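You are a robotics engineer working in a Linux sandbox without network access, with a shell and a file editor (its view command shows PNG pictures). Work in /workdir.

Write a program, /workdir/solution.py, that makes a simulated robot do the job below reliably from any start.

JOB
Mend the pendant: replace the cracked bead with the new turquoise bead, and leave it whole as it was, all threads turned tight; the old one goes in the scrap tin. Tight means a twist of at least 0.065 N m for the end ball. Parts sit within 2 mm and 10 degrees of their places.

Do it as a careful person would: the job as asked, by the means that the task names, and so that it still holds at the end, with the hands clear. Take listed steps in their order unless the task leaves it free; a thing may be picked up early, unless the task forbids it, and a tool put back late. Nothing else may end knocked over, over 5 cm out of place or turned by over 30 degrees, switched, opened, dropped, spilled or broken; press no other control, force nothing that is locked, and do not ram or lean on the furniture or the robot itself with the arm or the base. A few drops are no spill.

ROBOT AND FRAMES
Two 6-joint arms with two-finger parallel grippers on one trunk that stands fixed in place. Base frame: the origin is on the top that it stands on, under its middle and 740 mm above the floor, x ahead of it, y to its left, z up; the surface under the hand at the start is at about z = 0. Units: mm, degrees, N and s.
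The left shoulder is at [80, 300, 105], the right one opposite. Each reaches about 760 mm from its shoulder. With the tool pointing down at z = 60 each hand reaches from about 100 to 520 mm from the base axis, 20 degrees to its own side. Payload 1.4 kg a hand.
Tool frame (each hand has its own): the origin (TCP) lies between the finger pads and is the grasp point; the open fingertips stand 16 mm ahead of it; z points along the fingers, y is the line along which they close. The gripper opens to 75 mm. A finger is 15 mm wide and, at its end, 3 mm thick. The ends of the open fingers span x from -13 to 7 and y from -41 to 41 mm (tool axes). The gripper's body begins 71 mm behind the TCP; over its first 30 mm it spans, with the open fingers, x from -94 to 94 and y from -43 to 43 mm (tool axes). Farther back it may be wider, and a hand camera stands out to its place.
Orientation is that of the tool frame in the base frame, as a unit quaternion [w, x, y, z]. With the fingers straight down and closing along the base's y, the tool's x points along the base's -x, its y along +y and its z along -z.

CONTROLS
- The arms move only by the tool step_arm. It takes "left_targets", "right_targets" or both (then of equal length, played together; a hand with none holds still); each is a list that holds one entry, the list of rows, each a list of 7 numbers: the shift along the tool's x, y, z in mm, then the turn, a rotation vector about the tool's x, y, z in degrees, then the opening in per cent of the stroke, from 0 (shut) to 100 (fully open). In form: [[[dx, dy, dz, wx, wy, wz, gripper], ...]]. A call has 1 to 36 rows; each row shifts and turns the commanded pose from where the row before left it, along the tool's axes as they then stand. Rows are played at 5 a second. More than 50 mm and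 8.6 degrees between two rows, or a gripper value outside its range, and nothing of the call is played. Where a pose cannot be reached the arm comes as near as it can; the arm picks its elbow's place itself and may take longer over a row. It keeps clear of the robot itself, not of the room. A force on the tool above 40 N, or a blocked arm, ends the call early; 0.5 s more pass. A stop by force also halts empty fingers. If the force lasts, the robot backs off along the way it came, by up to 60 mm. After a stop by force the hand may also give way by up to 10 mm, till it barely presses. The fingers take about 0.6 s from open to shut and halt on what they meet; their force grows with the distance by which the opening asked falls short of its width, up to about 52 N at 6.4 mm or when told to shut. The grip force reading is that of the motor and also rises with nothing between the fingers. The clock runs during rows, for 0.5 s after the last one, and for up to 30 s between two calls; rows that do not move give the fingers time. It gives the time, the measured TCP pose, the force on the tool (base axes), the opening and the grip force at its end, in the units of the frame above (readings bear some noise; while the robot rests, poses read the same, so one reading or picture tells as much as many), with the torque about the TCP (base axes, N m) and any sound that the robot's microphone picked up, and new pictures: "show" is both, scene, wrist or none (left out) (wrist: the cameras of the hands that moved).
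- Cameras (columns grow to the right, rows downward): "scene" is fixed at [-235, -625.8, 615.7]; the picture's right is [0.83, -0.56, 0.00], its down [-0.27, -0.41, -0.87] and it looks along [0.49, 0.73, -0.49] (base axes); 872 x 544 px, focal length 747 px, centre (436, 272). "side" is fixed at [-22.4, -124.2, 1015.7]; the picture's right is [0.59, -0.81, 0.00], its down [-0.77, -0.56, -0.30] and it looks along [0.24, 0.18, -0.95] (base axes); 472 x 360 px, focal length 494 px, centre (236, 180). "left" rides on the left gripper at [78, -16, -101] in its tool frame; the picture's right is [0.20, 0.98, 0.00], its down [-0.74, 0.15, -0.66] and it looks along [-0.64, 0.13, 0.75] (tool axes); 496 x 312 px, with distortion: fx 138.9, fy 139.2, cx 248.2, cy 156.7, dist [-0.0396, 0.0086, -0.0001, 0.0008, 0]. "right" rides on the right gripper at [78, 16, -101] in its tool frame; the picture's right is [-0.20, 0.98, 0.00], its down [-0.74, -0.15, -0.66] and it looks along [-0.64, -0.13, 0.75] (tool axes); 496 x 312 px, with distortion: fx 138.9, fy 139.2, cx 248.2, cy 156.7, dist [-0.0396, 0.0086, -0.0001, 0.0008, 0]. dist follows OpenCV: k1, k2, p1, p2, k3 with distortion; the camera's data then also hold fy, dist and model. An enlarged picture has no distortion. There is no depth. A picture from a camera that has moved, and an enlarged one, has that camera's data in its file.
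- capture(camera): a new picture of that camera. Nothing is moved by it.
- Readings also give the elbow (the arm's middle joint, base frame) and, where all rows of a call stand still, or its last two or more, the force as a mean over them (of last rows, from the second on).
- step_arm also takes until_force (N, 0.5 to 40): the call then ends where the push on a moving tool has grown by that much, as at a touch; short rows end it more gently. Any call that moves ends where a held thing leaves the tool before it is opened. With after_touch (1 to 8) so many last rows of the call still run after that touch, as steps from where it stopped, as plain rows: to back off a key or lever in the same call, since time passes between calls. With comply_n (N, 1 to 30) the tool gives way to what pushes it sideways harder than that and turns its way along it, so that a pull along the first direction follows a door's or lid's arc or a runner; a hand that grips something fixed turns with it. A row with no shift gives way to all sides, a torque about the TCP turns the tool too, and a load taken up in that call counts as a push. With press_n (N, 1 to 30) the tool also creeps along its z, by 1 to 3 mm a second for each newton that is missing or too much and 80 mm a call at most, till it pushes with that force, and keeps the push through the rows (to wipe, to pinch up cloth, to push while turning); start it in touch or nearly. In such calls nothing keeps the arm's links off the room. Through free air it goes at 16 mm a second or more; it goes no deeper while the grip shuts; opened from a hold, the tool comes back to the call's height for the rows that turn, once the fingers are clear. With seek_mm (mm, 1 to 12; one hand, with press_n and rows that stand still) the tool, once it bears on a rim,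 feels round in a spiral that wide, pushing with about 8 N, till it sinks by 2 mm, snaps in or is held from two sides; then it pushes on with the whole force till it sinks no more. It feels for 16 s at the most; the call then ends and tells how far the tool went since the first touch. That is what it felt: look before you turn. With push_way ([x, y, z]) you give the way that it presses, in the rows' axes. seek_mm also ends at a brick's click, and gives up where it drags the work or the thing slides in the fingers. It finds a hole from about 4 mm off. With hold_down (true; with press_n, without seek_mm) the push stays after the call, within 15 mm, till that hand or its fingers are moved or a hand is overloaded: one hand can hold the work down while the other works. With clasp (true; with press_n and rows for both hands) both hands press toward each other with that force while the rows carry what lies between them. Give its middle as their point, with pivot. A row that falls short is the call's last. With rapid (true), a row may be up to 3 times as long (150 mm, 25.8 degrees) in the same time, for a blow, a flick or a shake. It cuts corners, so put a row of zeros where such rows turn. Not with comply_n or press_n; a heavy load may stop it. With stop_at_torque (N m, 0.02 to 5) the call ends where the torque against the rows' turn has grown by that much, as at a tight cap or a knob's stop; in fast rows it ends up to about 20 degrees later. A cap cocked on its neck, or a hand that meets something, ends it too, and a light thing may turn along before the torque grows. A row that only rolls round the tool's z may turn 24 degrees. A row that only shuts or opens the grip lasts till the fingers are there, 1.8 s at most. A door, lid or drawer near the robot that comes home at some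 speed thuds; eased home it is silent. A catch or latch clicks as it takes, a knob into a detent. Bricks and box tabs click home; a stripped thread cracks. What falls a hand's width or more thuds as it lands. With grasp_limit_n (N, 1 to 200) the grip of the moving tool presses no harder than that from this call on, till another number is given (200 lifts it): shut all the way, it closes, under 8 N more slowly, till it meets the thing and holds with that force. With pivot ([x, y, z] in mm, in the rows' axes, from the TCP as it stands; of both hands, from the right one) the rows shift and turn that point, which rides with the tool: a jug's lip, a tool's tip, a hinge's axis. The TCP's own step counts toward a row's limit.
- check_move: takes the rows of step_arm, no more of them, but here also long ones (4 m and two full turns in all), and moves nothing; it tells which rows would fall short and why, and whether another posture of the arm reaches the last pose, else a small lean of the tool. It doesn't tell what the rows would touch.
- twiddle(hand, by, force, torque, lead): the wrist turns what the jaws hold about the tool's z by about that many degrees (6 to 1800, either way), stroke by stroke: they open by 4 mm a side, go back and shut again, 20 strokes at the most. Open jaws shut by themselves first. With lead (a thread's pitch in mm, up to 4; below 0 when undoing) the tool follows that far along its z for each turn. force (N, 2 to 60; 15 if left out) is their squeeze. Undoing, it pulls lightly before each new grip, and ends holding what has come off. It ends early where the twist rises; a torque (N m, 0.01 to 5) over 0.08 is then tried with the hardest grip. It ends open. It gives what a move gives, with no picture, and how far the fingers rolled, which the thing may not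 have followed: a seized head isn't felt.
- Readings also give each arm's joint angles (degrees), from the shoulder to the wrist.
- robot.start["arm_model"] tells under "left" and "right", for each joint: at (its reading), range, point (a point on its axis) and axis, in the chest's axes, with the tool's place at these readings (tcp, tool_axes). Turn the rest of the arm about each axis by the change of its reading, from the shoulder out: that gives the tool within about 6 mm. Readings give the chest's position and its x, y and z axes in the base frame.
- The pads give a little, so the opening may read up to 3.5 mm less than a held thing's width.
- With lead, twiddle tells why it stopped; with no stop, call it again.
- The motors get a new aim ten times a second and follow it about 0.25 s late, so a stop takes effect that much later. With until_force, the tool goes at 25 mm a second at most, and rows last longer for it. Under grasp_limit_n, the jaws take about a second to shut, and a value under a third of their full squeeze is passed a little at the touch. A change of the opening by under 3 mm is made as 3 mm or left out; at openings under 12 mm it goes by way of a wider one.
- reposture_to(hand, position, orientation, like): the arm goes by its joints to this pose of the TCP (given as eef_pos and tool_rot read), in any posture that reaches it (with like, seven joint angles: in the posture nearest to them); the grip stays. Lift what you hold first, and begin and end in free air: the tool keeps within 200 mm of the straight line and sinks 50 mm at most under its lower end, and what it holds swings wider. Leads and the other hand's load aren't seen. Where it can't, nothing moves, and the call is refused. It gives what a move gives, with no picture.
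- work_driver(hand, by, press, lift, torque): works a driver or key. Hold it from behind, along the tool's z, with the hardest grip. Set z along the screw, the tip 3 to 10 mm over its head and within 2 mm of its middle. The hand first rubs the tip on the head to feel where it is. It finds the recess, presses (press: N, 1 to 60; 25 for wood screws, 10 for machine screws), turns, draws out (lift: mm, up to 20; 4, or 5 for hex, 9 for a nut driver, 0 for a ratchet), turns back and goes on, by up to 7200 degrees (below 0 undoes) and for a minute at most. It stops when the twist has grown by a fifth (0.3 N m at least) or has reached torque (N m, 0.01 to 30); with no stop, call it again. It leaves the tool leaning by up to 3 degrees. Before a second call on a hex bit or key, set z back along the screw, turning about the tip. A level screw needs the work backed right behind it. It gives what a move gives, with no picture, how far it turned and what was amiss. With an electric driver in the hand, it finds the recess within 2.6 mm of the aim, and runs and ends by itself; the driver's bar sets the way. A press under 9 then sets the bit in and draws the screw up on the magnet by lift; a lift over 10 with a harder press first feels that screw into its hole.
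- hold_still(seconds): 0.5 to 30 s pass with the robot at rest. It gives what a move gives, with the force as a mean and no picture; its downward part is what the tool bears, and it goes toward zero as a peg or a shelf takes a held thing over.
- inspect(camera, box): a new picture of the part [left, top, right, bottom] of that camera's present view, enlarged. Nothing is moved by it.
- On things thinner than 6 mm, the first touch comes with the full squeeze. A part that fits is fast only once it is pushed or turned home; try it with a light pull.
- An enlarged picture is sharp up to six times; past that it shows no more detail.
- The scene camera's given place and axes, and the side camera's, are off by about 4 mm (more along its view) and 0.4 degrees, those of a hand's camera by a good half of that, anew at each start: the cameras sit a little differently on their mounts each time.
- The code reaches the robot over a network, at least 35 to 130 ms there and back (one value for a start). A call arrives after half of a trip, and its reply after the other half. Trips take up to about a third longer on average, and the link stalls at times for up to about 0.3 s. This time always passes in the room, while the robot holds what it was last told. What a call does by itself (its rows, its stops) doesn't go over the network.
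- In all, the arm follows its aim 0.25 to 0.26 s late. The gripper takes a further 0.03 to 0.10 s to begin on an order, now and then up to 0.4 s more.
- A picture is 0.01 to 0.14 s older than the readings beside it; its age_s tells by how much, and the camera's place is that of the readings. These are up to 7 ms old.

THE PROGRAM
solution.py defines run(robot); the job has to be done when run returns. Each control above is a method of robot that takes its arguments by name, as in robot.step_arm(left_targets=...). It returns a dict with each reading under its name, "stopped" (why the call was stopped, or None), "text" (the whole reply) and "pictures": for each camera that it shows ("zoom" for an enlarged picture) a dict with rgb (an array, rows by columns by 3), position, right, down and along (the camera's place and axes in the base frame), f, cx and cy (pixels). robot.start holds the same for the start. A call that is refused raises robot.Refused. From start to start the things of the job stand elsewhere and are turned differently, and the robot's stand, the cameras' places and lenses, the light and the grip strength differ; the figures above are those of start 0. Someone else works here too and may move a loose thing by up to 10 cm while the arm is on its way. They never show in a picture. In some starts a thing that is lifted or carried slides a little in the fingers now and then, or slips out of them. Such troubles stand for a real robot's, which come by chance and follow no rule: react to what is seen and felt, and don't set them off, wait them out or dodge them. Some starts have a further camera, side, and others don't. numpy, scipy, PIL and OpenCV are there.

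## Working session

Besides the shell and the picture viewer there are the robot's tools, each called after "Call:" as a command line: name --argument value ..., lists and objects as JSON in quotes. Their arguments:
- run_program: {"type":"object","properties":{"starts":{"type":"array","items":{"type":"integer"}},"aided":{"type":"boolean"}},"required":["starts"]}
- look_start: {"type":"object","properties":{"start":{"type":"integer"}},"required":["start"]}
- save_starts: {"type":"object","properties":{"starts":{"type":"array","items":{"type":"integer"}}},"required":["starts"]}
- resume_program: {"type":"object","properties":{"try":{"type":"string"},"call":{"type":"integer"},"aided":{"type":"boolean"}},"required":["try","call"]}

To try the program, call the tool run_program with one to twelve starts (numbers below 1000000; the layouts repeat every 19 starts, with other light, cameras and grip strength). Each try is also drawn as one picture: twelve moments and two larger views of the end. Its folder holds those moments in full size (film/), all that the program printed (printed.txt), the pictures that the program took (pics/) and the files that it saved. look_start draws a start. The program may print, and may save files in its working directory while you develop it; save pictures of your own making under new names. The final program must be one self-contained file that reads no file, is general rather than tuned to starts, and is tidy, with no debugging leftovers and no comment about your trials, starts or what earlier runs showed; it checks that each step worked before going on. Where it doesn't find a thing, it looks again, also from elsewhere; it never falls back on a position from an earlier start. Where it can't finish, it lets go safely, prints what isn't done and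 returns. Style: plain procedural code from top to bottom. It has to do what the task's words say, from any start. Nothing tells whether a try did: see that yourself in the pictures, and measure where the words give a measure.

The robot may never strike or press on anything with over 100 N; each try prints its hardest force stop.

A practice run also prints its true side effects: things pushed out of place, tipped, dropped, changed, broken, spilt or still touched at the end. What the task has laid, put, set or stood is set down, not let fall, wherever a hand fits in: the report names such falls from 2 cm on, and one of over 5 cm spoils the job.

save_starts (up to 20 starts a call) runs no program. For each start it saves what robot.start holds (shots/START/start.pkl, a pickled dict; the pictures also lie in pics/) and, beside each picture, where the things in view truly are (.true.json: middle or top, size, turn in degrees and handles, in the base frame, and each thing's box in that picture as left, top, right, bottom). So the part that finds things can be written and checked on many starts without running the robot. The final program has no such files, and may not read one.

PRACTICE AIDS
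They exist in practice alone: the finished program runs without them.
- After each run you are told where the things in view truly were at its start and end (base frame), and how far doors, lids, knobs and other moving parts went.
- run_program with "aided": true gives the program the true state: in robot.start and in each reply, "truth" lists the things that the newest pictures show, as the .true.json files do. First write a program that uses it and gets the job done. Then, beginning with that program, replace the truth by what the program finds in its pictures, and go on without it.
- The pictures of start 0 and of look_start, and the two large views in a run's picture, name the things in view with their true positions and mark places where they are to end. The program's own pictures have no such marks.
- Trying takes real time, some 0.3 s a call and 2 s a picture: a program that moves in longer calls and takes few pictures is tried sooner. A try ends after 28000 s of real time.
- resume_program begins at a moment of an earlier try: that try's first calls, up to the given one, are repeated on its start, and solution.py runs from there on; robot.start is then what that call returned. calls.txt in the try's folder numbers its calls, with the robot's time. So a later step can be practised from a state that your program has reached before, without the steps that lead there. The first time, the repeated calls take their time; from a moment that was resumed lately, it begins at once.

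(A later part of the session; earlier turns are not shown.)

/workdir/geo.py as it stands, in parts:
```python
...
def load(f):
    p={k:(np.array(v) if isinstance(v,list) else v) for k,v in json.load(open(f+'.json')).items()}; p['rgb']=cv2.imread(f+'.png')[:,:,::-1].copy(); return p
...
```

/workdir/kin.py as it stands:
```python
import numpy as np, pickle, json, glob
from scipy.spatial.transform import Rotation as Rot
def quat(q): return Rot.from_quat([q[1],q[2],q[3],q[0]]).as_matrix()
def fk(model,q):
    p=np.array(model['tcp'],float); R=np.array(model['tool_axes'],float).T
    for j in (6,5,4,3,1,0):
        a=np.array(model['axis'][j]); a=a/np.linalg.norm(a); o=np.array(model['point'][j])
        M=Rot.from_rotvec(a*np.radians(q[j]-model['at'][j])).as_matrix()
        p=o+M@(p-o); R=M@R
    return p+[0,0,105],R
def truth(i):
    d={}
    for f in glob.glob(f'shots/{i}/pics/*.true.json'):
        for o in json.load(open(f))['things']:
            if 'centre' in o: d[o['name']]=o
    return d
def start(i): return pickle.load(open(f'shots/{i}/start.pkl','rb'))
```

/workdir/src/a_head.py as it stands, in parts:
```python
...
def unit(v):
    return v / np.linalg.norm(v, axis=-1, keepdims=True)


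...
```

```bash
cd /workdir
python -c "
from kin import *
import cv2
ims=[cv2.resize(start(i)['pictures']['scene']['rgb'],(436,272),interpolation=cv2.INTER_AREA) for i in range(19)]
for i,im in enumerate(ims): cv2.putText(im,str(i),(4,20),0,.7,(255,255,0),2)
ims.append(ims[0]*0)
cv2.imwrite('tmp/a.png',np.vstack([np.hstack(ims[k:k+4]) for k in range(0,20,4)])[:,:,::-1])
for i in range(19):
    T=truth(i); s=start(i); L=T['leaflet']; print(i,*[(k[:4],*map(int,T[k]['centre'][:2]),int(T[k]['yaw'])) for k in ('end ball','turquoise bead','bead tray','scrap tin','leaflet') if k in T],s['left_eef_pos'][0],'side' in s['pictures'])
print(L)
"
```

```text
0 ('end ', 116, 39, -113) ('turq', 262, 144, 157) ('bead', 255, 193, -90) ('scra', 285, -114, -109) ('leaf', 517, -8, -95) 394.1 True
1 ('end ', 261, 102, -82) ('turq', 216, 189, 40) ('bead', 220, 240, -90) ('scra', 207, -84, -97) ('leaf', 425, 145, -93) 304.3 True
2 ('end ', 144, 61, -111) ('turq', 242, 165, -121) ('bead', 270, 190, -90) ('scra', 283, -64, -179) ('leaf', 513, -74, -106) 397.8 True
3 ('end ', 173, -44, -88) ('turq', 188, 163, -21) ('bead', 216, 143, -94) ('scra', 200, -163, -97) ('leaf', 411, 15, -89) 399.7 True
4 ('end ', 435, 160, 141) ('turq', 582, 50, -84) ('bead', 587, 48, -171) ('scra', 292, 59, 152) ('leaf', 345, -162, -177) 396.6 True
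5 ('end ', 151, 97, -101) ('turq', 211, 240, -111) ('bead', 206, 252, -83) ('scra', 174, -64, -107) ('leaf', 404, 185, -90) 304.4 True
6 ('end ', 129, -28, -63) ('turq', 319, 138, -6) ('bead', 226, 129, -99) ('scra', 223, -186, -60) ('leaf', 460, -73, -91) 397.3 True
7 ('end ', 251, 89, -110) ('turq', 252, 246, -22) ('bead', 254, 244, -74) ('scra', 241, -67, -94) ('leaf', 492, 111, -79) 305.3 True
8 ('end ', 172, -25, -103) ('turq', 172, 136, -179) ('bead', 214, 131, -94) ('scra', 207, -170, -118) ('leaf', 439, 6, -100) 396.5 True
9 ('end ', 109, 38, -76) ('turq', 216, 139, 29) ('bead', 189, 189, -91) ('scra', 212, -123, -98) ('leaf', 471, -80, -89) 399.1 True
10 ('end ', 81, -119, -86) ('turq', 190, 90, 164) ('bead', 212, 78, -106) ('scra', 254, -228, -71) ('leaf', 447, -184, -88) 396.7 True
11 ('end ', 214, 25, -109) ('turq', 245, 187, -65) ('bead', 275, 200, -109) ('scra', 307, -135, -76) ('leaf', 524, -67, -81) 397.2 True
12 ('end ', 260, 36, -97) ('turq', 238, 196, 6) ('bead', 232, 195, -102) ('scra', 268, -123, -102) ('leaf', 502, 30, -74) 305.3 True
13 ('end ', 146, 58, -69) ('turq', 276, 240, 34) ('bead', 252, 261, -102) ('scra', 285, -42, -87) ('leaf', 465, 126, -93) 306.0 True
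14 ('end ', 119, 118, -71) ('turq', 229, 318, -109) ('bead', 270, 296, -96) ('scra', 300, -5, -58) ('leaf', 486, 2, -92) 395.6 True
15 ('end ', 131, 69, -64) ('turq', 238, 322, -5) ('bead', 239, 277, -104) ('scra', 264, -9, -73) ('leaf', 480, 51, -85) 306.0 True
16 ('end ', 219, 51, -94) ('turq', 288, 163, -134) ('bead', 276, 198, -96) ('scra', 267, -67, -86) ('leaf', 503, 6, -103) 396.5 True
17 ('end ', 131, 76, -83) ('turq', 238, 279, -142) ('bead', 269, 250, -89) ('scra', 276, -17, 72) ('leaf', 505, -12, -106) 396.8 True
18 ('end ', 212, 41, -62) ('turq', 242, 146, 72) ('bead', 270, 190, -90) ('scra', 257, -119, -114) ('leaf', 485, 76, -101) 395.1 True
{'name': 'leaflet', 'centre': [485.0, 76.0, 133.0], 'size': [420.0, 193.0, 265.0], 'yaw': -101.0, 'tilt': 0, 'foot_top_z': [0.0, 265.0], 'box': [-15, 37, 245, 323]}
```

View /workdir/tmp/a.png

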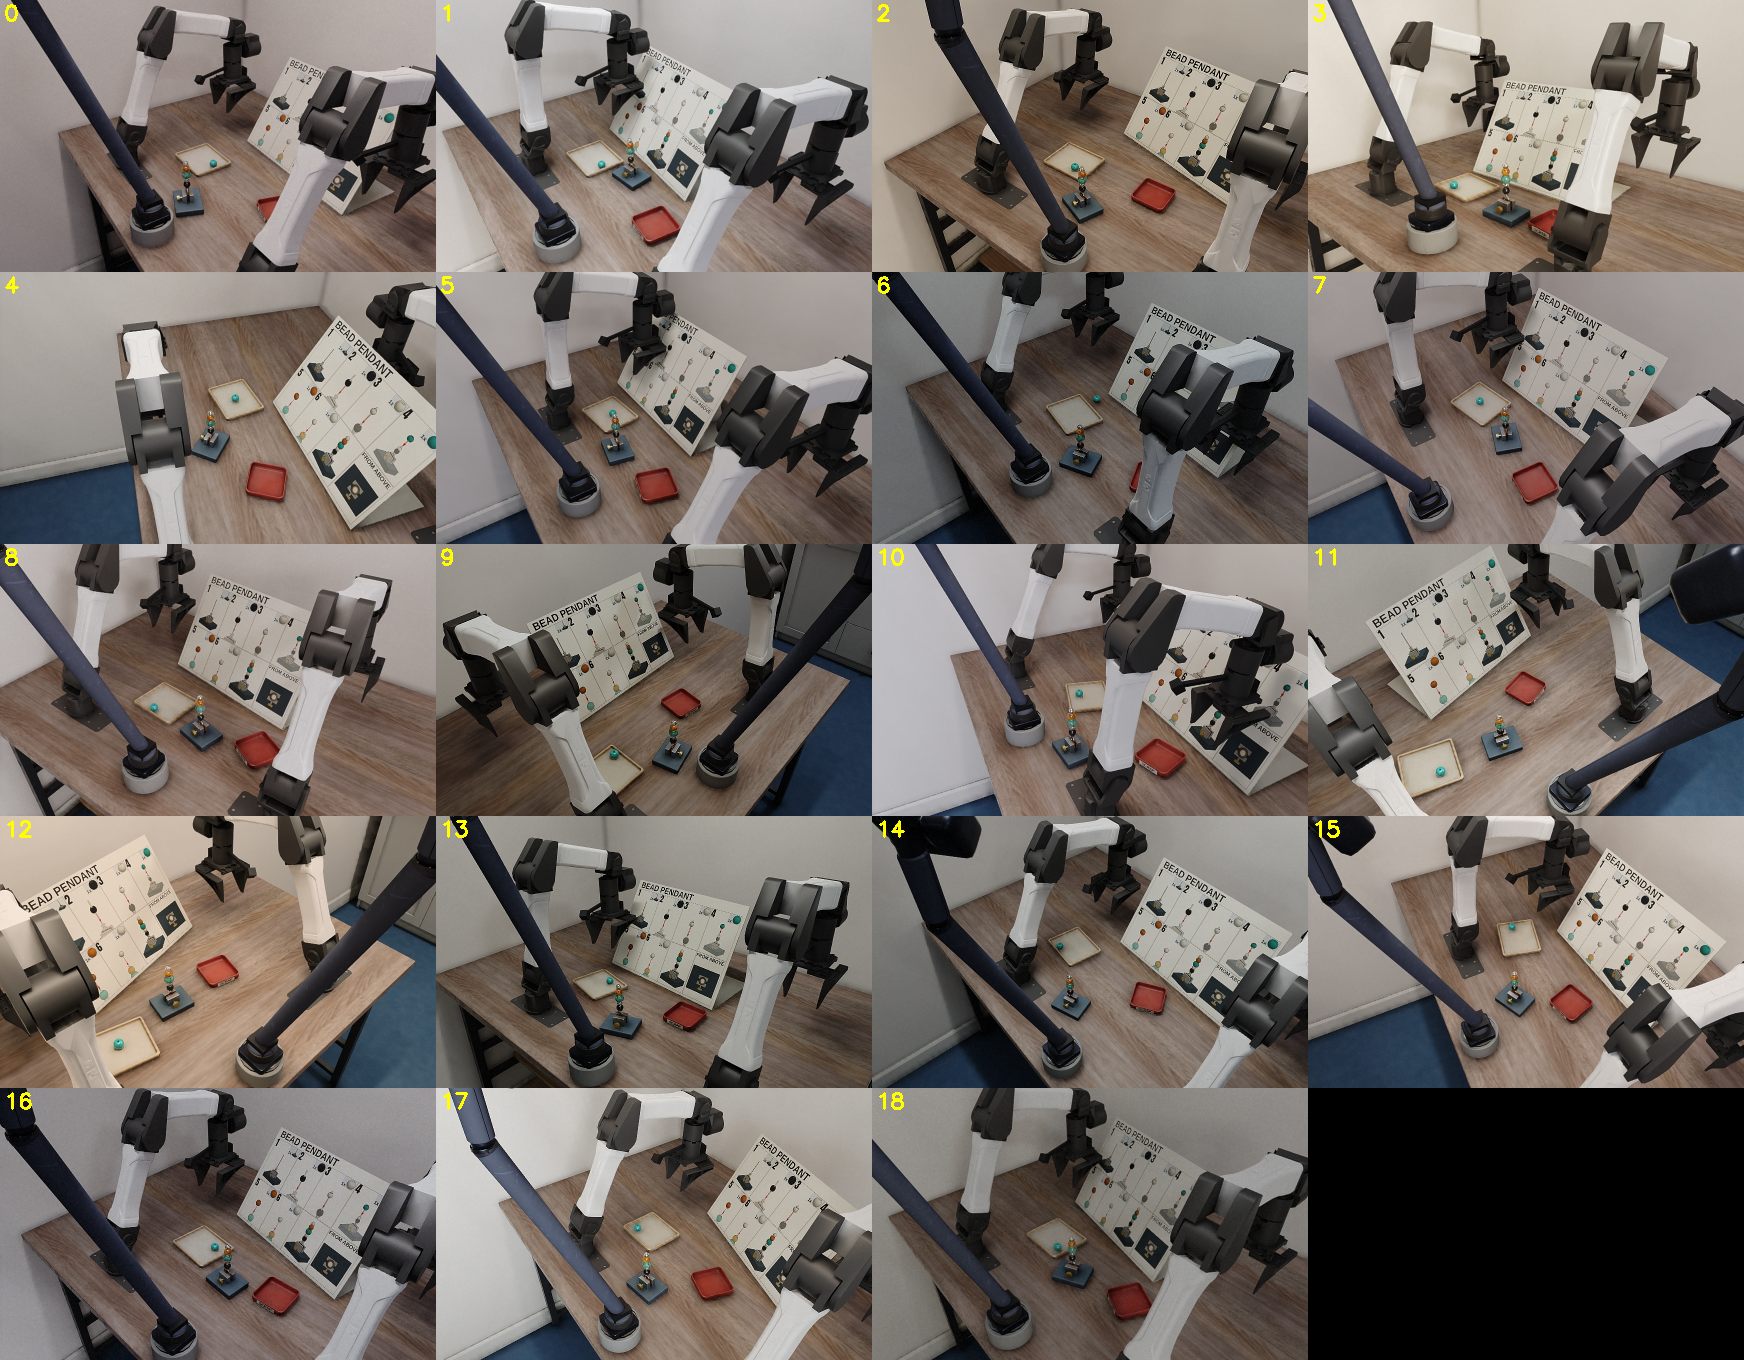

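```bash
cd /workdir && cat > t1.py <<'E'
from kin import *
import cv2
def project(p,P):
    A=np.array([p['right'],p['down'],p['along']]).T; C=(P-p['position'])@A
    return np.stack([p['cx']+p['f']*C[...,0]/C[...,2],p['cy']+p['f']*C[...,1]/C[...,2]],-1)
ims=[]
for i in (4,11,13,14,17,9):
    L=truth(i)['leaflet']; p=start(i)['pictures']['scene']; a=np.radians(L['yaw'])
    ex=np.array([np.cos(a),np.sin(a),0]); ey=np.array([-np.sin(a),np.cos(a),0]); th=np.radians(28)
    u,v=np.meshgrid(np.arange(-250,250),np.arange(330,-30,-1))
    P=np.array([*L['centre'][:2],0])+ex*u[...,None]+ey*(-96.5+v[...,None]*np.sin(th))+np.array([0,0,1])*v[...,None]*np.cos(th)
    uv=project(p,P).astype(np.float32)-.5
    im=cv2.remap(p['rgb'],uv[...,0],uv[...,1],cv2.INTER_CUBIC); cv2.rectangle(im,(40,33),(460,330),(255,0,0)); ims.append(im)
cv2.imwrite('tmp/a.png',np.vstack([np.hstack(ims[:3]),np.hstack(ims[3:])])[:,:,::-1])
s=start(0); print({k:(v if k!='rgb' else v.shape) for k,v in s['pictures']['left'].items()})
E
python t1.py
```

```text
{'position': array([319.1, 281.1, 219. ]), 'right': array([-2.058e-01,  9.786e-01,  7.000e-04]), 'down': array([0.7558, 0.1585, 0.6354]), 'along': array([ 0.6217,  0.1313, -0.7722]), 'f': 138.9, 'cx': 248.2, 'cy': 156.7, 'fy': 139.2, 'dist': array([-0.0396,  0.0086, -0.0001,  0.0008,  0.    ]), 'model': 'radial', 'age_s': 0.037, 'rgb': (312, 496, 3)}
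```

View /workdir/tmp/a.png

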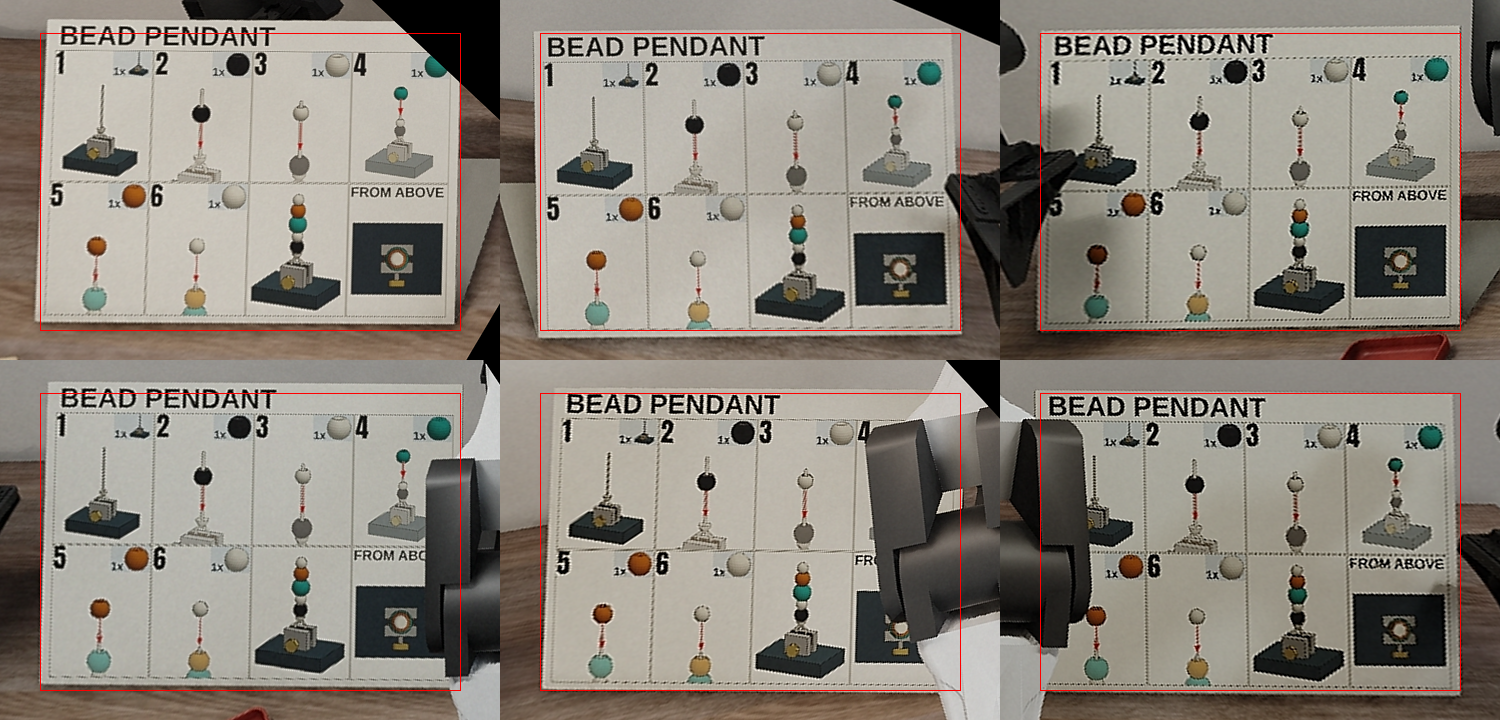

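```bash
cd /workdir && cat > t1.py <<'E'
import pickle,glob,cv2,numpy as np
from scipy.optimize import least_squares
np.set_printoptions(precision=2,suppress=True,linewidth=200)
exec(open('src/a_head.py').read())
def mount(side):
    sign = 1 if side == "right" else -1
    along = unit(np.array([-0.6432, -sign * 0.1330, 0.7541]))
    down = unit(np.cross(along, [-sign * 0.2026, 0.9793, 0.0]))
    return np.array([78.2, sign * 16.1, -100.2]),np.stack([np.cross(down, along), down, along], 1)
out=[]
for f in sorted(glob.glob('runs/009_*/fing.pkl')):
    d=pickle.load(open(f,'rb'))
    for side in ('left','right'):
        p=d[side,0][1]; g=np.maximum(*[cv2.GaussianBlur(d[side,k][1]['rgb'].astype(np.float32).mean(2),(0,0),1) for k in (0,1)])
        c,A=mount(side); row=[]
        for s in (-1,1):
            C=(np.array([7,s*39,16])-c)@A; u,v=(np.array([p['cx'],p['cy']])+p['f']*C[:2]/C[2]).astype(int)
            l,t=max(u-35,0),v-35; w=g[t:t+80,l:u+35]
            th=(np.percentile(w,8)+np.median(w[:15]))/2
            n,lab,st,_=cv2.connectedComponentsWithStats((w<th).astype(np.uint8)); k=1+np.argmax(np.bincount(lab[-1],minlength=n)[1:])
            top=st[k,1]; vv,uu=np.nonzero(lab[:top+5]==k); uv=np.array([l+uu.mean()+.5,t+top])
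            ray=A@np.r_[(uv-[p['cx'],p['cy']])/p['f'],1]; P=c+ray*(16-c[2])/ray[2]; row+=list(P[:2])+[len(uu)]
        print(f[5:15],side,np.array(row),'sep',round(row[4]-row[1],2)); out.append(row)
out=np.array(out); print(out.mean(0),out.std(0))
E
python t1.py
```

```text
009_start0 left [  3.22 -38.51  52.     3.36  40.39  67.  ] sep 78.9
009_start0 right [  3.72 -39.55  67.     3.67  38.55  54.  ] sep 78.09
009_start1 left [  6.22 -40.2   64.     6.49  39.12  67.  ] sep 79.32
009_start1 right [  8.57 -41.83  68.     8.42  38.02  57.  ] sep 79.86
009_start3 left [ 13.74 -42.71  77.     2.63  38.1   72.  ] sep 80.81
009_start3 right [  5.12 -41.28  54.     5.13  36.91  51.  ] sep 78.19
009_start5 left [  4.61 -40.49  47.     4.68  37.89  66.  ] sep 78.38
009_start5 right [  2.67 -39.59  62.     2.74  40.83  55.  ] sep 80.42
009_start7 left [  6.5  -38.89  66.     6.42  40.03  68.  ] sep 78.92
009_start7 right [  5.9  -38.79  60.     5.9   39.64  47.  ] sep 78.43
009_start8 left [  7.47 -39.45  47.     7.45  41.33  66.  ] sep 80.79
009_start8 right [  6.65 -41.13  55.     6.45  38.06  64.  ] sep 79.2
[  6.2  -40.2   59.92   5.28  39.07  61.17] [2.82 1.26 8.76 1.81 1.31 7.62]
```

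```bash
cd /workdir && cat > t1.py <<'E'
from kin import *
import cv2
np.set_printoptions(precision=2,suppress=True,linewidth=200)
def project(p,P):
    A=np.array([p['right'],p['down'],p['along']]).T; C=(P-p['position'])@A
    return np.stack([p['cx']+p['f']*C[...,0]/C[...,2],p['cy']+p['f']*C[...,1]/C[...,2]],-1)
rows=[];crops=[]
for i in range(19):
  for cam in ('scene','side'):
    if cam not in start(i)['pictures']: continue
    T=truth(i); p=start(i)['pictures'][cam]; H,W=p['rgb'].shape[:2]
    x,y=np.meshgrid(np.arange(120,400,4),np.arange(-260,260,4)); uv=project(p,np.stack([x,y,0*x],-1)).reshape(-1,2).astype(int)
    uv=uv[(uv>=0).all(1)&(uv<[W,H]).all(1)]; c=p['rgb'][uv[:,1],uv[:,0]].astype(float)+1
    r=np.log(c[:,0]/c[:,2]); c=c[(r>np.percentile(r,45))&(r<np.percentile(r,90))]
    wood=np.median(c,0); im=np.clip(p['rgb']*(np.array([140,112,95])/wood),0,255).astype(np.uint8)
    if cam=='scene' or i<5: print(i,cam,wood,end='; ')
    u,v=project(p,np.array([*T['end ball']['centre'][:2],60])).astype(int)
    if cam=='scene':
        o=cv2.copyMakeBorder(im,100,100,100,100,0); crops.append(cv2.resize(o[v+45:v+165,u+55:u+145],None,fx=2,fy=2,interpolation=cv2.INTER_CUBIC))
    elif len(rows)<10: rows.append(cv2.resize(im,(360,275)))
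crops.append(crops[0]*0)
cv2.imwrite('tmp/a.png',np.vstack([np.hstack(crops[:10]),np.hstack(crops[10:]),np.hstack(rows[:5]),np.hstack(rows[5:])])[:,:,::-1])
E
python t1.py
```

```text
0 scene [141. 117. 103.]; 0 side [148. 130. 117.]; 1 scene [155. 138. 125.]; 1 side [173. 155. 140.]; 2 scene [130. 104.  81.]; 2 side [128. 106.  88.]; 3 scene [128. 103.  80.]; 3 side [125. 100.  77.]; 4 scene [146. 126. 111.]; 4 side [130. 112.  99.]; 5 scene [118.  99.  87.]; 6 scene [97. 84. 76.]; 7 scene [129. 110. 100.]; 8 scene [110.  86.  70.]; 9 scene [107.  89.  71.]; 10 scene [128. 105.  91.]; 11 scene [144. 124. 107.]; 12 scene [167. 135. 108.]; 13 scene [114.  96.  81.]; 14 scene [124. 107.  93.]; 15 scene [143. 118. 101.]; 16 scene [113.  94.  84.]; 17 scene [131. 106.  86.]; 18 scene [80. 65. 55.]; 
```

View /workdir/tmp/a.png

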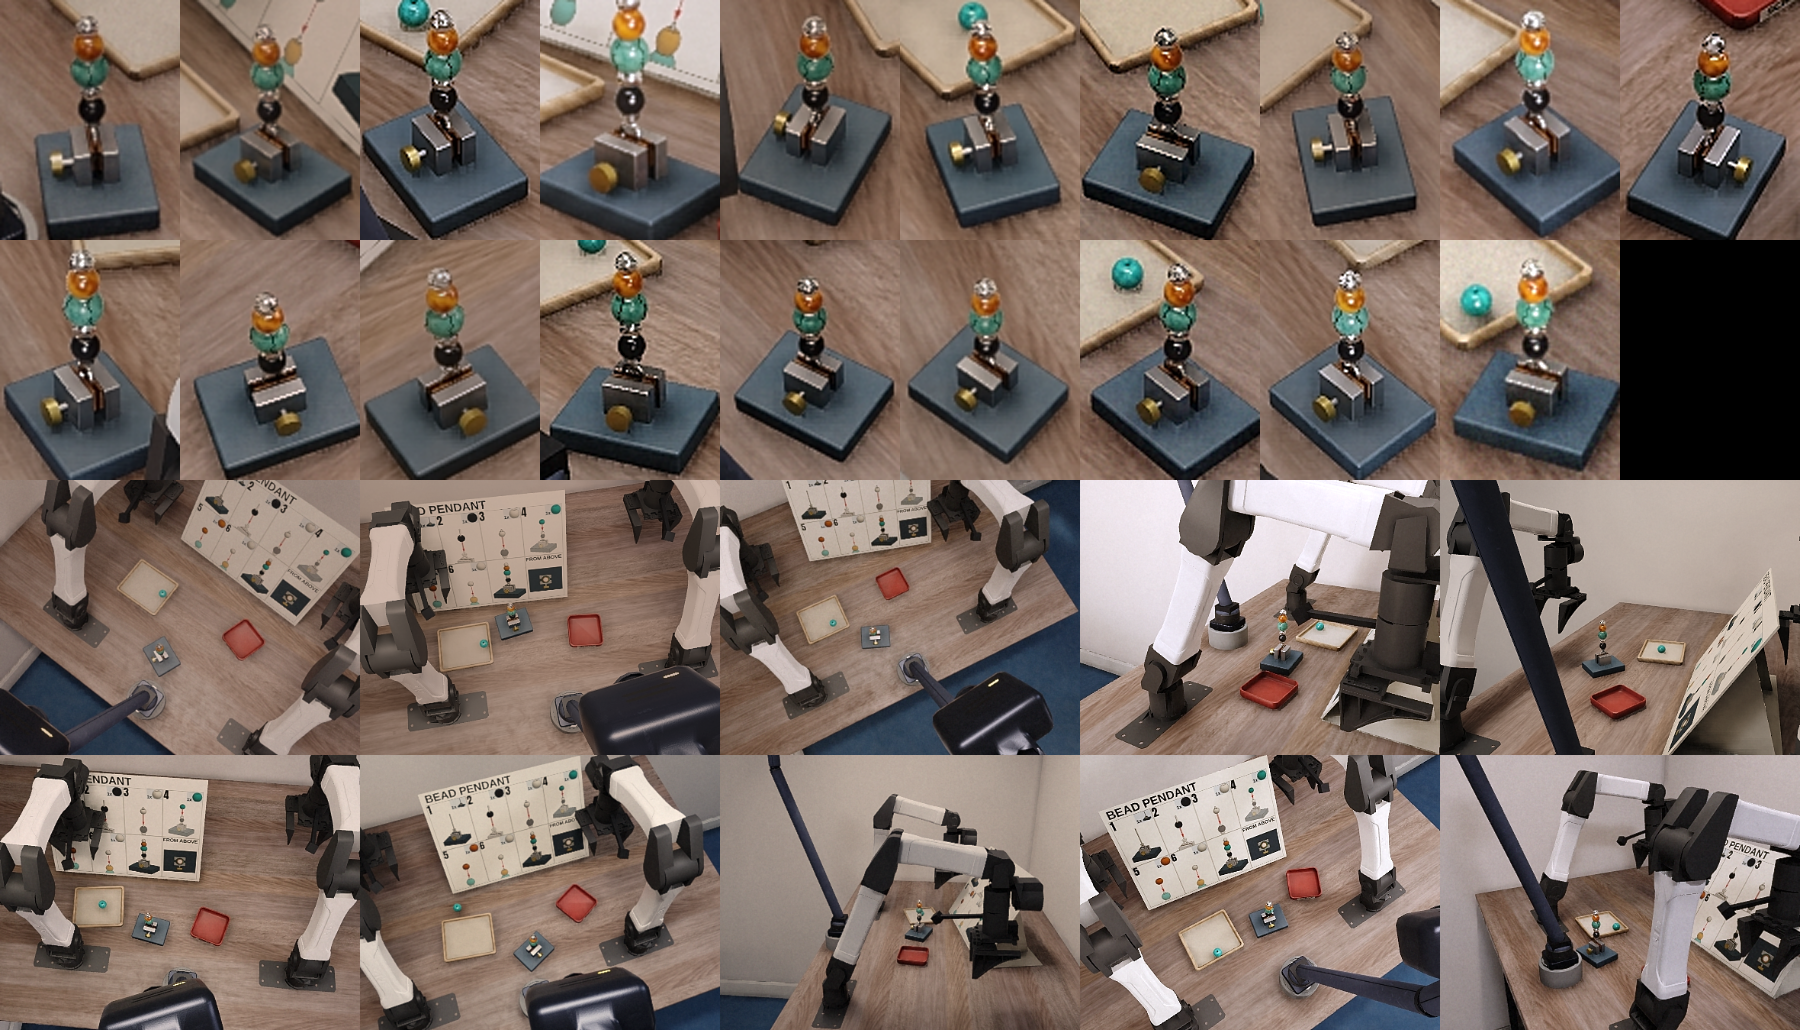

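```bash
cd /workdir && cat > src/a_head.py <<'E'
"""Mend the bead pendant: swap the cracked bead for the new one and screw the end ball back on.

Lengths are in mm and angles in degrees.  The arm's readings are some degrees off, so the
program measures the joints' offsets with the hand camera and plans in true coordinates.
"""
from collections import namedtuple
from types import SimpleNamespace

import cv2
import numpy as np
from scipy.ndimage import gaussian_filter1d
from scipy.optimize import least_squares
from scipy.spatial.transform import Rotation

UP = np.array([0.0, 0.0, 1.0])
JOINTS = [0, 1, 3, 4, 5, 6]

# A part is a sphere with flats `half` from its centre; on the pin its centre is at height `seat`.
Part = namedtuple("Part", "name colour radius half seat")
ONYX = Part("onyx bead", "dark", 8.7, 7.5, 65.6)
SPACER = Part("spacer bead", "silver", 7.0, 6.0, 79.0)
CRACKED = Part("cracked bead", "green", 11.4, 9.5, 94.5)
NEW = Part("turquoise bead", "green", 11.4, 9.5, 94.5)
AMBER = Part("amber bead", "amber", 9.35, 8.0, 112.0)
BALL = Part("end ball", "silver", 6.9, 5.7, 125.7)
PIN_TOP = 125.0
TRAY_FLOOR = 6.0
TIN_FLOOR = 4.0


class Unfinished(Exception):
    """A step failed and cannot be made good."""


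# ---------------------------------------------------------------- geometry

def unit(v):
    return v / np.linalg.norm(v, axis=-1, keepdims=True)


def length(v):
    return np.linalg.norm(v, axis=-1)


def rotation(vector):
    return Rotation.from_rotvec(np.radians(vector)).as_matrix()


def rotation_vector(matrix):
    return np.degrees(Rotation.from_matrix(matrix).as_rotvec())


def turned(matrix, vector):
    return np.einsum("...ij,...j->...i", matrix, vector)


def grid(*ranges):
    return np.stack(np.meshgrid(*ranges, indexing="ij"), axis=-1).reshape(-1, len(ranges)).astype(float)


def ring(radius, height=0.0, count=12):
    angles = np.arange(count) * 2 * np.pi / count
    return np.stack([radius * np.cos(angles), radius * np.sin(angles), np.full(count, height)], axis=1)


def frame(half_x, half_y, height, count=5):
    """Points along a level rectangle."""
    steps = np.linspace(-1, 1, count)
    return np.vstack([grid(steps * half_x, [-half_y, half_y], [height]),
                      grid([-half_x, half_x], steps[1:-1] * half_y, [height])])


def placed(points, places):
    """A thing's own points in the base frame, for places given as x, y and turn."""
    x, y, turn = np.moveaxis(places, -1, 0)[..., None]
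    cos, sin = np.cos(np.radians(turn)), np.sin(np.radians(turn))
    return np.stack([x + cos * points[:, 0] - sin * points[:, 1], y + sin * points[:, 0] + cos * points[:, 1],
                     0 * x + points[:, 2]], axis=-1)


def above(place, height):
    return np.array([place[0], place[1], height])


E
cat > src/c_find.py <<'E'
# ---------------------------------------------------------------- finding things by their colours

def fixed_picture(data):
    return SimpleNamespace(
        rgb=data["rgb"], f=data["f"], centre=np.array([data["cx"], data["cy"]]), position=np.array(data["position"]),
        axes=np.array([data["right"], data["down"], data["along"]]).T, gains=None, layers={})


def project(picture, points):
    local = (points - picture.position) @ picture.axes
    return picture.centre + picture.f * local[..., :2] / np.maximum(local[..., 2:], 1e-3)


def rays(picture, pixels):
    return unit(np.insert((pixels - picture.centre) / picture.f, 2, 1.0, axis=-1)) @ picture.axes.T


def in_picture(picture, pixels, margin=0.0):
    return ((pixels >= margin) & (pixels < np.array(picture.rgb.shape[1::-1]) - margin)).all(axis=-1)


def pick(image, pixels):
    pixels = np.clip(pixels, 0, np.array(image.shape[1::-1]) - 1).astype(int)
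    return image[pixels[..., 1], pixels[..., 0]]


def wood_gains(picture):
    """Colour gains that give the table top a standard brown, whatever the light and the camera."""
    pixels = project(picture, grid(np.arange(60, 500, 4), np.arange(-300, 300, 4), [0]))
    colours = pick(picture.rgb, pixels[in_picture(picture, pixels)]) + 1.0
    warmth = np.log(colours[:, 0] / colours[:, 2])
    colours, warmth = colours[colours[:, 1] > 45], warmth[colours[:, 1] > 45]
    low, high = np.percentile(warmth, [50, 88])
    return np.array([140.0, 114.0, 96.0]) / np.median(colours[(warmth >= low) & (warmth <= high)], axis=0)


def ramp(values, start, end):
    return np.clip((values - start) / (end - start), 0, 1)


def colour_layers(picture):
    """For each colour name, how much each pixel has it, from 0 to 1."""
    if not picture.layers:
        gains = wood_gains(picture) if picture.gains is None else picture.gains
        red, green, blue = cv2.split(np.log(cv2.GaussianBlur(picture.rgb * gains, (0, 0), 0.7) + 6))
        light = np.exp(np.maximum(red, green))
        redness, blueness = red - green, blue - green
        lit = ramp(light, 35, 55)
        picture.layers = {
            "dark": ramp(light, 95, 60),
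            "amber": ramp(blueness, -0.5, -0.75) * ramp(redness, 0.15, 0.3),
            "green": ramp(redness, -0.15, -0.35) * ramp(blueness, 0.2, 0.1) * lit,
            "red": ramp(redness, 0.45, 0.65) * ramp(blueness, -0.6, -0.4),
            "slate": ramp(redness - blueness, 0.05, -0.08) * ramp(blueness, -0.02, 0.04) * lit,
            "pale": ramp(redness, 0.16, 0.09) * ramp(redness, -0.15, -0.05) * ramp(light, 90, 120),
            "silver": ramp(redness - blueness, 0.3, 0.2) * ramp(redness, -0.2, -0.1),
            "wood": (ramp(redness, 0.09, 0.15) * ramp(redness, 0.45, 0.35) * ramp(blueness, -0.42, -0.32) * lit),
        }
    return picture.layers


def on_leaflet(across, up):
    """Points of the leaflet's leaning face, measured from the middle of its lower edge."""
    points = grid(across, up)
    return np.stack([points[:, 0], 0.485 * points[:, 1], 0.875 * points[:, 1]], axis=1)


# A pattern lists a thing's colours: the colour, its weight, and the points of the thing that have it.
LEAFLET = [("dark", 0.5, on_leaflet([115, 185], [40, 65, 90])),
           ("dark", 0.5, np.vstack([on_leaflet([-172, -128], [163]), on_leaflet([20, 75], [36]),
                                    on_leaflet([-13], [265]), on_leaflet([-50], [215])])),
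           ("pale", 1.0, np.vstack([on_leaflet([-195, -105, -80, -20, 10, 90], [70, 100, 200, 230]),
                                    on_leaflet([60, 120, 180], [295]), on_leaflet([120, 190], [215, 14])])),
           ("wood", 0.6, grid(np.linspace(-200, 200, 9), [-14], [0]))]
TRAY = [("pale", 1.0, np.vstack([frame(58, 48, TRAY_FLOOR), frame(30, 25, TRAY_FLOOR, 3)])),
        ("pale", -0.7, frame(70, 60, 10, 7)), ("pale", -0.3, frame(85, 75, 0, 7))]
TIN = [("red", 1.0, np.vstack([ring(20, 8), ring(36, 8), ring(43, 12, 24)])),
       ("red", -1.0, np.vstack([ring(53, 12, 24), ring(62, 8, 24)]))]


def pendant_pattern(stack):
    beads = [(part.colour, 1.0, ring(0.8 * part.radius, part.seat, 8)) for part in stack if part.colour != "silver"]
    base = [("slate", 1.0, np.vstack([ring(28, 14), ring(35, 14)])), ("slate", -1.0, ring(62, 8))]
    return [(colour, weight / (len(beads) + 1), points) for colour, weight, points in beads + base]


def part_pattern(part):
    height = part.half + TRAY_FLOOR / 2
    return [(part.colour, 1.0, np.vstack([ring(share * part.radius, height, 8) for share in (0.4, 0.8)])),
            (part.colour, -1.0, ring(1.9 * part.radius, height))]


def hidden(job, picture, points):
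    """Which points lie behind the leaflet or the pendant's beads, seen from this camera."""
    out = np.zeros(points.shape[:-1], bool)
    if job.leaflet is not None:
        axes = rotation([0, 0, job.leaflet[2]]) @ rotation([-29.0, 0, 0])
        eye, local = (picture.position - above(job.leaflet, 0)) @ axes, (points - above(job.leaflet, 0)) @ axes
        share = eye[1] / (eye[1] - local[..., 1] + 1e-6)
        across, _, up = np.moveaxis(eye + share[..., None] * (local - eye), -1, 0)
        out |= (share > 0) & (share < 1.01) & (np.abs(across) < 225) & (up > -5) & (up < 320)
    return out


def pattern_score(job, pictures, pattern, places):
    """How well the pictures show the pattern at each place: about 1 at best."""
    score = np.zeros(len(places))
    for colour, weight, points in pattern:
        points, total, seen = placed(points, places), 0.0, 0.0
        for picture in pictures:
            pixels = project(picture, points)
            shown = in_picture(picture, pixels) * 1.0
            if pattern is not LEAFLET:
                shown *= ~hidden(job, picture, points)
            if colour not in ("dark", "silver"):
                shown *= 1 - pick(colour_layers(picture)["dark"], pixels) * (1 - pick(colour_layers(picture)[colour], pixels))
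            total = total + (pick(colour_layers(picture)[colour], pixels) * shown).sum(axis=1)
            seen = seen + shown.sum(axis=1)
        doubt = 0.12 * points.shape[1]
        score += weight * (total + doubt * (weight < 0) * 0.5) / (seen + doubt)
    return score


def search(job, pictures, pattern, around, reach, step, turns=(0.0,)):
    """The place (x, y, turn) within reach that shows the pattern best, and its score."""
    span = np.arange(-reach, reach + 1, step)
    places = grid(around[0] + span, around[1] + span, turns)
    places = places[length(places[:, :2] - around[:2]) <= reach]
    spacing = np.array([step, step, turns[1] - turns[0] if len(turns) > 1 else 0.0])
    nudges = np.unique(grid(*[[-1, 0, 1]] * 3) * spacing, axis=0)
    for keep in (60, 20, 6, 1):
        scores = np.concatenate([pattern_score(job, pictures, pattern, some)
                                 for some in np.array_split(places, len(places) // 20000 + 1)])
        best, nudges = places[np.argsort(-scores)[:keep]], nudges / 2
        places = (best[:, None] + nudges).reshape(-1, 3)
    return best[0], scores.max()


E
cat > t2.py <<'E'
import time,sys
exec(open('src/a_head.py').read()+open('src/c_find.py').read())
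from kin import truth,start
np.set_printoptions(precision=0,suppress=True,linewidth=200)
for i in range(19):
    T=truth(i); P=start(i)['pictures']; pics=[fixed_picture(P[c]) for c in sys.argv[1:] if c in P]
    job=SimpleNamespace(leaflet=None); t=time.time(); o=[]
    pe,s=search(job,pics,pendant_pattern([ONYX,SPACER,CRACKED,AMBER,BALL]),np.array([300,0.]),450,5); o+=['pen0',pe[:2]-T['end ball']['centre'][:2],round(s,2)]
    L=T['leaflet']; a=np.radians(L['yaw']); lt=np.array([L['centre'][0]+96.5*np.sin(a),L['centre'][1]-96.5*np.cos(a),L['yaw']])
    eye=pics[0].position
    le,s=search(job,pics,LEAFLET,np.array([350,0.]),400,16,np.arange(-200,20,8.)); o+=['leaf',le-lt,round(s,2)]; job.leaflet=le
    pe,s=search(job,pics,pendant_pattern([ONYX,SPACER,CRACKED,AMBER,BALL]),np.array([300,0.]),450,5); o+=['pen',pe[:2]-T['end ball']['centre'][:2],round(s,2)]
    pe,s=search(job,pics,TIN,np.array([300,0.]),450,12); o+=['tin',pe[:2]-T['scrap tin']['centre'][:2],round(s,2)]
    pe,s=search(job,pics,part_pattern(NEW),np.array([300,0.]),450,6); o+=['bead',pe[:2]-T['turquoise bead']['centre'][:2],round(s,2)]
    pe,s=search(job,pics,TRAY,np.array([300,0.]),450,14,np.arange(0,180,15.)); o+=['tray',pe[:2]-T['bead tray']['centre'][:2],int((pe[2]-T['bead tray']['yaw']+90)%180-90),round(s,2)]
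    print(i,*o,round(time.time()-t,1))
E
python t2.py scene; nproc
```

```text
0 pen0 [-2. -6.] 0.74 leaf [ 147. -270.  108.] 2.05 pen [-2. -6.] 0.74 tin [2. 4.] 0.3 bead [-0. -1.] 0.84 tray [-2. -6.] 0 0.6 1.7
1 pen0 [-5. -4.] 0.64 leaf [-5. -8.  0.] 2.22 pen [-5. -4.] 0.64 tin [ 0. -9.] 0.62 bead [-2. -1.] 0.84 tray [-4. -4.] 0 0.49 1.5
2 pen0 [-1.  6.] 0.74 leaf [-0. -9.  5.] 2.1 pen [-1.  6.] 0.74 tin [ 5. 10.] 0.58 bead [2. 8.] 0.84 tray [2. 9.] -3 0.72 1.5
3 pen0 [1. 2.] 0.8 leaf [-1. -1. -1.] 2.07 pen [1. 2.] 0.8 tin [ 7. 36.] 0.48 bead [ 9. 12.] 0.74 tray [5. 6.] 0 0.61 1.6
4 pen0 [ 5. -4.] 0.67 leaf [ 2. -2.  0.] 2.32 pen [ 5. -4.] 0.67 tin [ 6. -4.] 0.63 bead [10. -6.] 0.84 tray [12. -4.] 0 0.57 1.6
5 pen0 [-1.  1.] 0.73 leaf [ 2. -1.  0.] 2.31 pen [-1.  1.] 0.73 tin [2. 7.] 0.59 bead [ 3. 14.] 0.84 tray [1. 7.] -1 0.61 1.5
6 pen0 [-6. -5.] 0.78 leaf [  94. -241.  114.] 2.09 pen [-6. -5.] 0.78 tin [-32.  44.] 0.12 bead [-12.  -8.] 0.84 tray [-8. -3.] -2 0.77 1.5
7 pen0 [-1. -2.] 0.62 leaf [ 1. -5.  3.] 2.18 pen [-1. -2.] 0.62 tin [2. 1.] 0.65 bead [-1.  1.] 0.84 tray [   9. -452.] -72 0.64 1.6
8 pen0 [ 4. -1.] 0.72 leaf [ 2. -5.  0.] 2.3 pen [ 4. -1.] 0.72 tin [ 6. -1.] 0.67 bead [6. 0.] 0.84 tray [5. 2.] 0 0.73 1.6
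9 pen0 [-6.  8.] 0.75 leaf [-13.   8.   3.] 2.27 pen [-6.  8.] 0.75 tin [-4.  8.] 0.63 bead [-6.  4.] 0.84 tray [191. -16.] 77 0.5 1.7
10 pen0 [-5. -4.] 0.77 leaf [-11.  -7.   0.] 2.21 pen [-5. -4.] 0.77 tin [1. 2.] 0.62 bead [-3.  2.] 0.84 tray [ 270. -411.] 17 0.52 1.6
11 pen0 [-10.   6.] 0.65 leaf [-11.   2.   2.] 2.32 pen [-10.   6.] 0.65 tin [-8.  8.] 0.68 bead [-10.   4.] 0.84 tray [-10.   4.] 0 0.49 1.6
12 pen0 [-7.  6.] 0.59 leaf [-15.   7.   2.] 2.21 pen [-7.  6.] 0.59 tin [-2.  8.] 0.68 bead [1. 2.] 0.84 tray [ -41. -638.] -36 0.39 1.6
13 pen0 [0. 0.] 0.78 leaf [-1. -3.  4.] 2.32 pen [0. 0.] 0.78 tin [4. 2.] 0.58 bead [0. 1.] 0.84 tray [-12.  -6.] -87 0.66 1.6
14 pen0 [-0. -0.] 0.7 leaf [-2. -3. -2.] 2.32 pen [-0. -0.] 0.7 tin [4. 2.] 0.68 bead [6. 5.] 0.84 tray [ 2. -0.] 0 0.57 1.5
15 pen0 [-2.  2.] 0.64 leaf [-2. -9.  2.] 2.3 pen [-2.  2.] 0.64 tin [0. 6.] 0.7 bead [-2.  5.] 0.84 tray [-0.  4.] -1 0.69 1.5
16 pen0 [-1. -7.] 0.75 leaf [ 1.  0. -1.] 2.32 pen [-1. -7.] 0.75 tin [ 2. -6.] 0.66 bead [ 1. -6.] 0.84 tray [ 1. -4.] 2 0.72 1.6
17 pen0 [-3. -4.] 0.72 leaf [-8. -3. -1.] 2.22 pen [-3. -4.] 0.72 tin [-3. -1.] 0.62 bead [-2. -4.] 0.84 tray [-1. -7.] -1 0.68 1.5
18 pen0 [ 1. -4.] 0.78 leaf [-6. -8.  0.] 2.3 pen [ 1. -4.] 0.78 tin [ 2. -6.] 0.63 bead [ 2. -1.] 0.84 tray [ 4. -1.] 0 0.67 1.6
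2
```

```bash
cd /workdir && python - <<'E'
s=open('src/c_find.py').read()
s=s.replace('''           ("wood", 0.6, grid(np.linspace(-200, 200, 9), [-14], [0]))]''','''           ("amber", 0.5, np.vstack([on_leaflet([-117], [131]), on_leaflet([-153], [80])])),
           ("green", 0.3, np.vstack([on_leaflet([-153], [28]), on_leaflet([184], [265]), on_leaflet([48], [98])])),
           ("wood", 0.6, grid(np.linspace(-200, 200, 9), [-14], [0]))]''')
s=s.replace('''def search(job, pictures, pattern, around, reach, step, turns=(0.0,)):''','''def search(job, pictures, pattern, around, reach, step, turns=(0.0,), allowed=None):''')
s=s.replace('''    spacing = np''','''    if allowed:
        places = places[allowed(places)]
    spacing = np''')
s=s.replace("(60, 20, 6, 1)","(200, 40, 8, 1)")
open('src/c_find.py','w').write(s)
s=open('t2.py').read()
s=s.replace("np.arange(-200,20,8.))","np.arange(0,360,6.),lambda p:(placed(np.array([[0,-1.,0]]),p*[0,0,1])[:,0,:2]*unit(pe[:2]-p[:,:2])).sum(1)>.3)")
s=s[:s.index("    pe,s=search(job,pics,pendant_pattern([ONYX,SPACER,CRACKED,AMBER,BALL]),np.array([300,0.]),450,5); o+=['pen',")]+"    print(i,*o,round(time.time()-t,1))\n"
open('t3.py','w').write(s.replace('le-lt','(le-lt+180)%360-180'))
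E
python t3.py scene > tmp/1.txt & python t3.py scene side > tmp/2.txt; wait; paste tmp/1.txt tmp/2.txt
```

```text
0 pen0 [-3. -8.] 0.75 leaf [-7. -4.  0.] 2.24 0.8	0 pen0 [-2. -6.] 0.4 leaf [-5. -2.  0.] 2.75 1.3
1 pen0 [-4. -3.] 0.65 leaf [-1. -0.  0.] 2.91 0.6	1 pen0 [-5. -7.] 0.44 leaf [-1. -6.  1.] 2.87 1.2
2 pen0 [-1.  6.] 0.74 leaf [ 6. -3.  4.] 2.71 0.6	2 pen0 [-2.  6.] 0.45 leaf [2. 1. 2.] 2.97 1.3
3 pen0 [1. 2.] 0.8 leaf [ 1.  1. -0.] 2.67 0.7	3 pen0 [1. 2.] 0.6 leaf [7. 1. 1.] 2.69 1.2
4 pen0 [ 5. -4.] 0.67 leaf [10. -6.  0.] 2.99 0.7	4 pen0 [ 5. -4.] 0.64 leaf [ 2. -6.  0.] 2.67 1.2
5 pen0 [-1.  1.] 0.73 leaf [ 0.  7. -1.] 2.57 0.7	5 pen0 [-1.  1.] 0.5 leaf [4. 1. 1.] 3.08 1.2
6 pen0 [-6. -4.] 0.78 leaf [-8. -3. -1.] 2.62 0.7	6 pen0 [-6. -4.] 0.56 leaf [-4. -5.  0.] 3.02 1.1
7 pen0 [-1. -2.] 0.62 leaf [ 3. -5.  1.] 2.84 0.7	7 pen0 [-1. -2.] 0.51 leaf [ 3. -5.  1.] 2.76 1.2
8 pen0 [ 4. -1.] 0.72 leaf [ 6.  1. -2.] 2.99 0.7	8 pen0 [ 2. -2.] 0.54 leaf [-2. -5.  0.] 3.15 1.3
9 pen0 [-6.  8.] 0.75 leaf [-7.  8.  0.] 2.98 0.7	9 pen0 [-1.  1.] 0.65 leaf [-5.  2.  0.] 2.71 1.4
10 pen0 [-5. -4.] 0.77 leaf [-5. -3. -1.] 2.86 0.7	10 pen0 [-5. -4.] 0.58 leaf [-5.  1.  0.] 3.06 1.2
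11 pen0 [-10.   6.] 0.65 leaf [-9.  4.  1.] 3.0 0.7	11 pen0 [-9.  6.] 0.5 leaf [-3. -2.  2.] 3.05 1.3
12 pen0 [-7.  6.] 0.59 leaf [-5. -3.  1.] 2.85 0.7	12 pen0 [0. 3.] 0.56 leaf [-3. -3.  0.] 2.95 1.3
13 pen0 [0. 0.] 0.78 leaf [-1. -5.  4.] 3.04 0.7	13 pen0 [-1. -0.] 0.74 leaf [-1. -1.  1.] 2.68 1.3
14 pen0 [-0. -0.] 0.7 leaf [-2. -1. -2.] 3.01 0.7	14 pen0 [-2. -2.] 0.71 leaf [-2. -3. -1.] 2.74 1.3
15 pen0 [-2.  2.] 0.64 leaf [-2. -5.  1.] 2.97 0.7	15 pen0 [-1.  3.] 0.39 leaf [ 4. -1.  1.] 3.01 1.3
16 pen0 [-1. -7.] 0.75 leaf [-1. -6. -1.] 2.96 0.7	16 pen0 [-2. -7.] 0.44 leaf [-1. -6.  0.] 3.07 1.3
17 pen0 [-3. -4.] 0.72 leaf [-6. -3. -2.] 2.82 0.7	17 pen0 [-3. -4.] 0.48 leaf [-4.  1. -0.] 3.03 1.3
18 pen0 [ 1. -4.] 0.78 leaf [4. 2. 0.] 2.94 0.8	18 pen0 [ 0. -5.] 0.65 leaf [ 2. -6. -0.] 2.79 1.3
```

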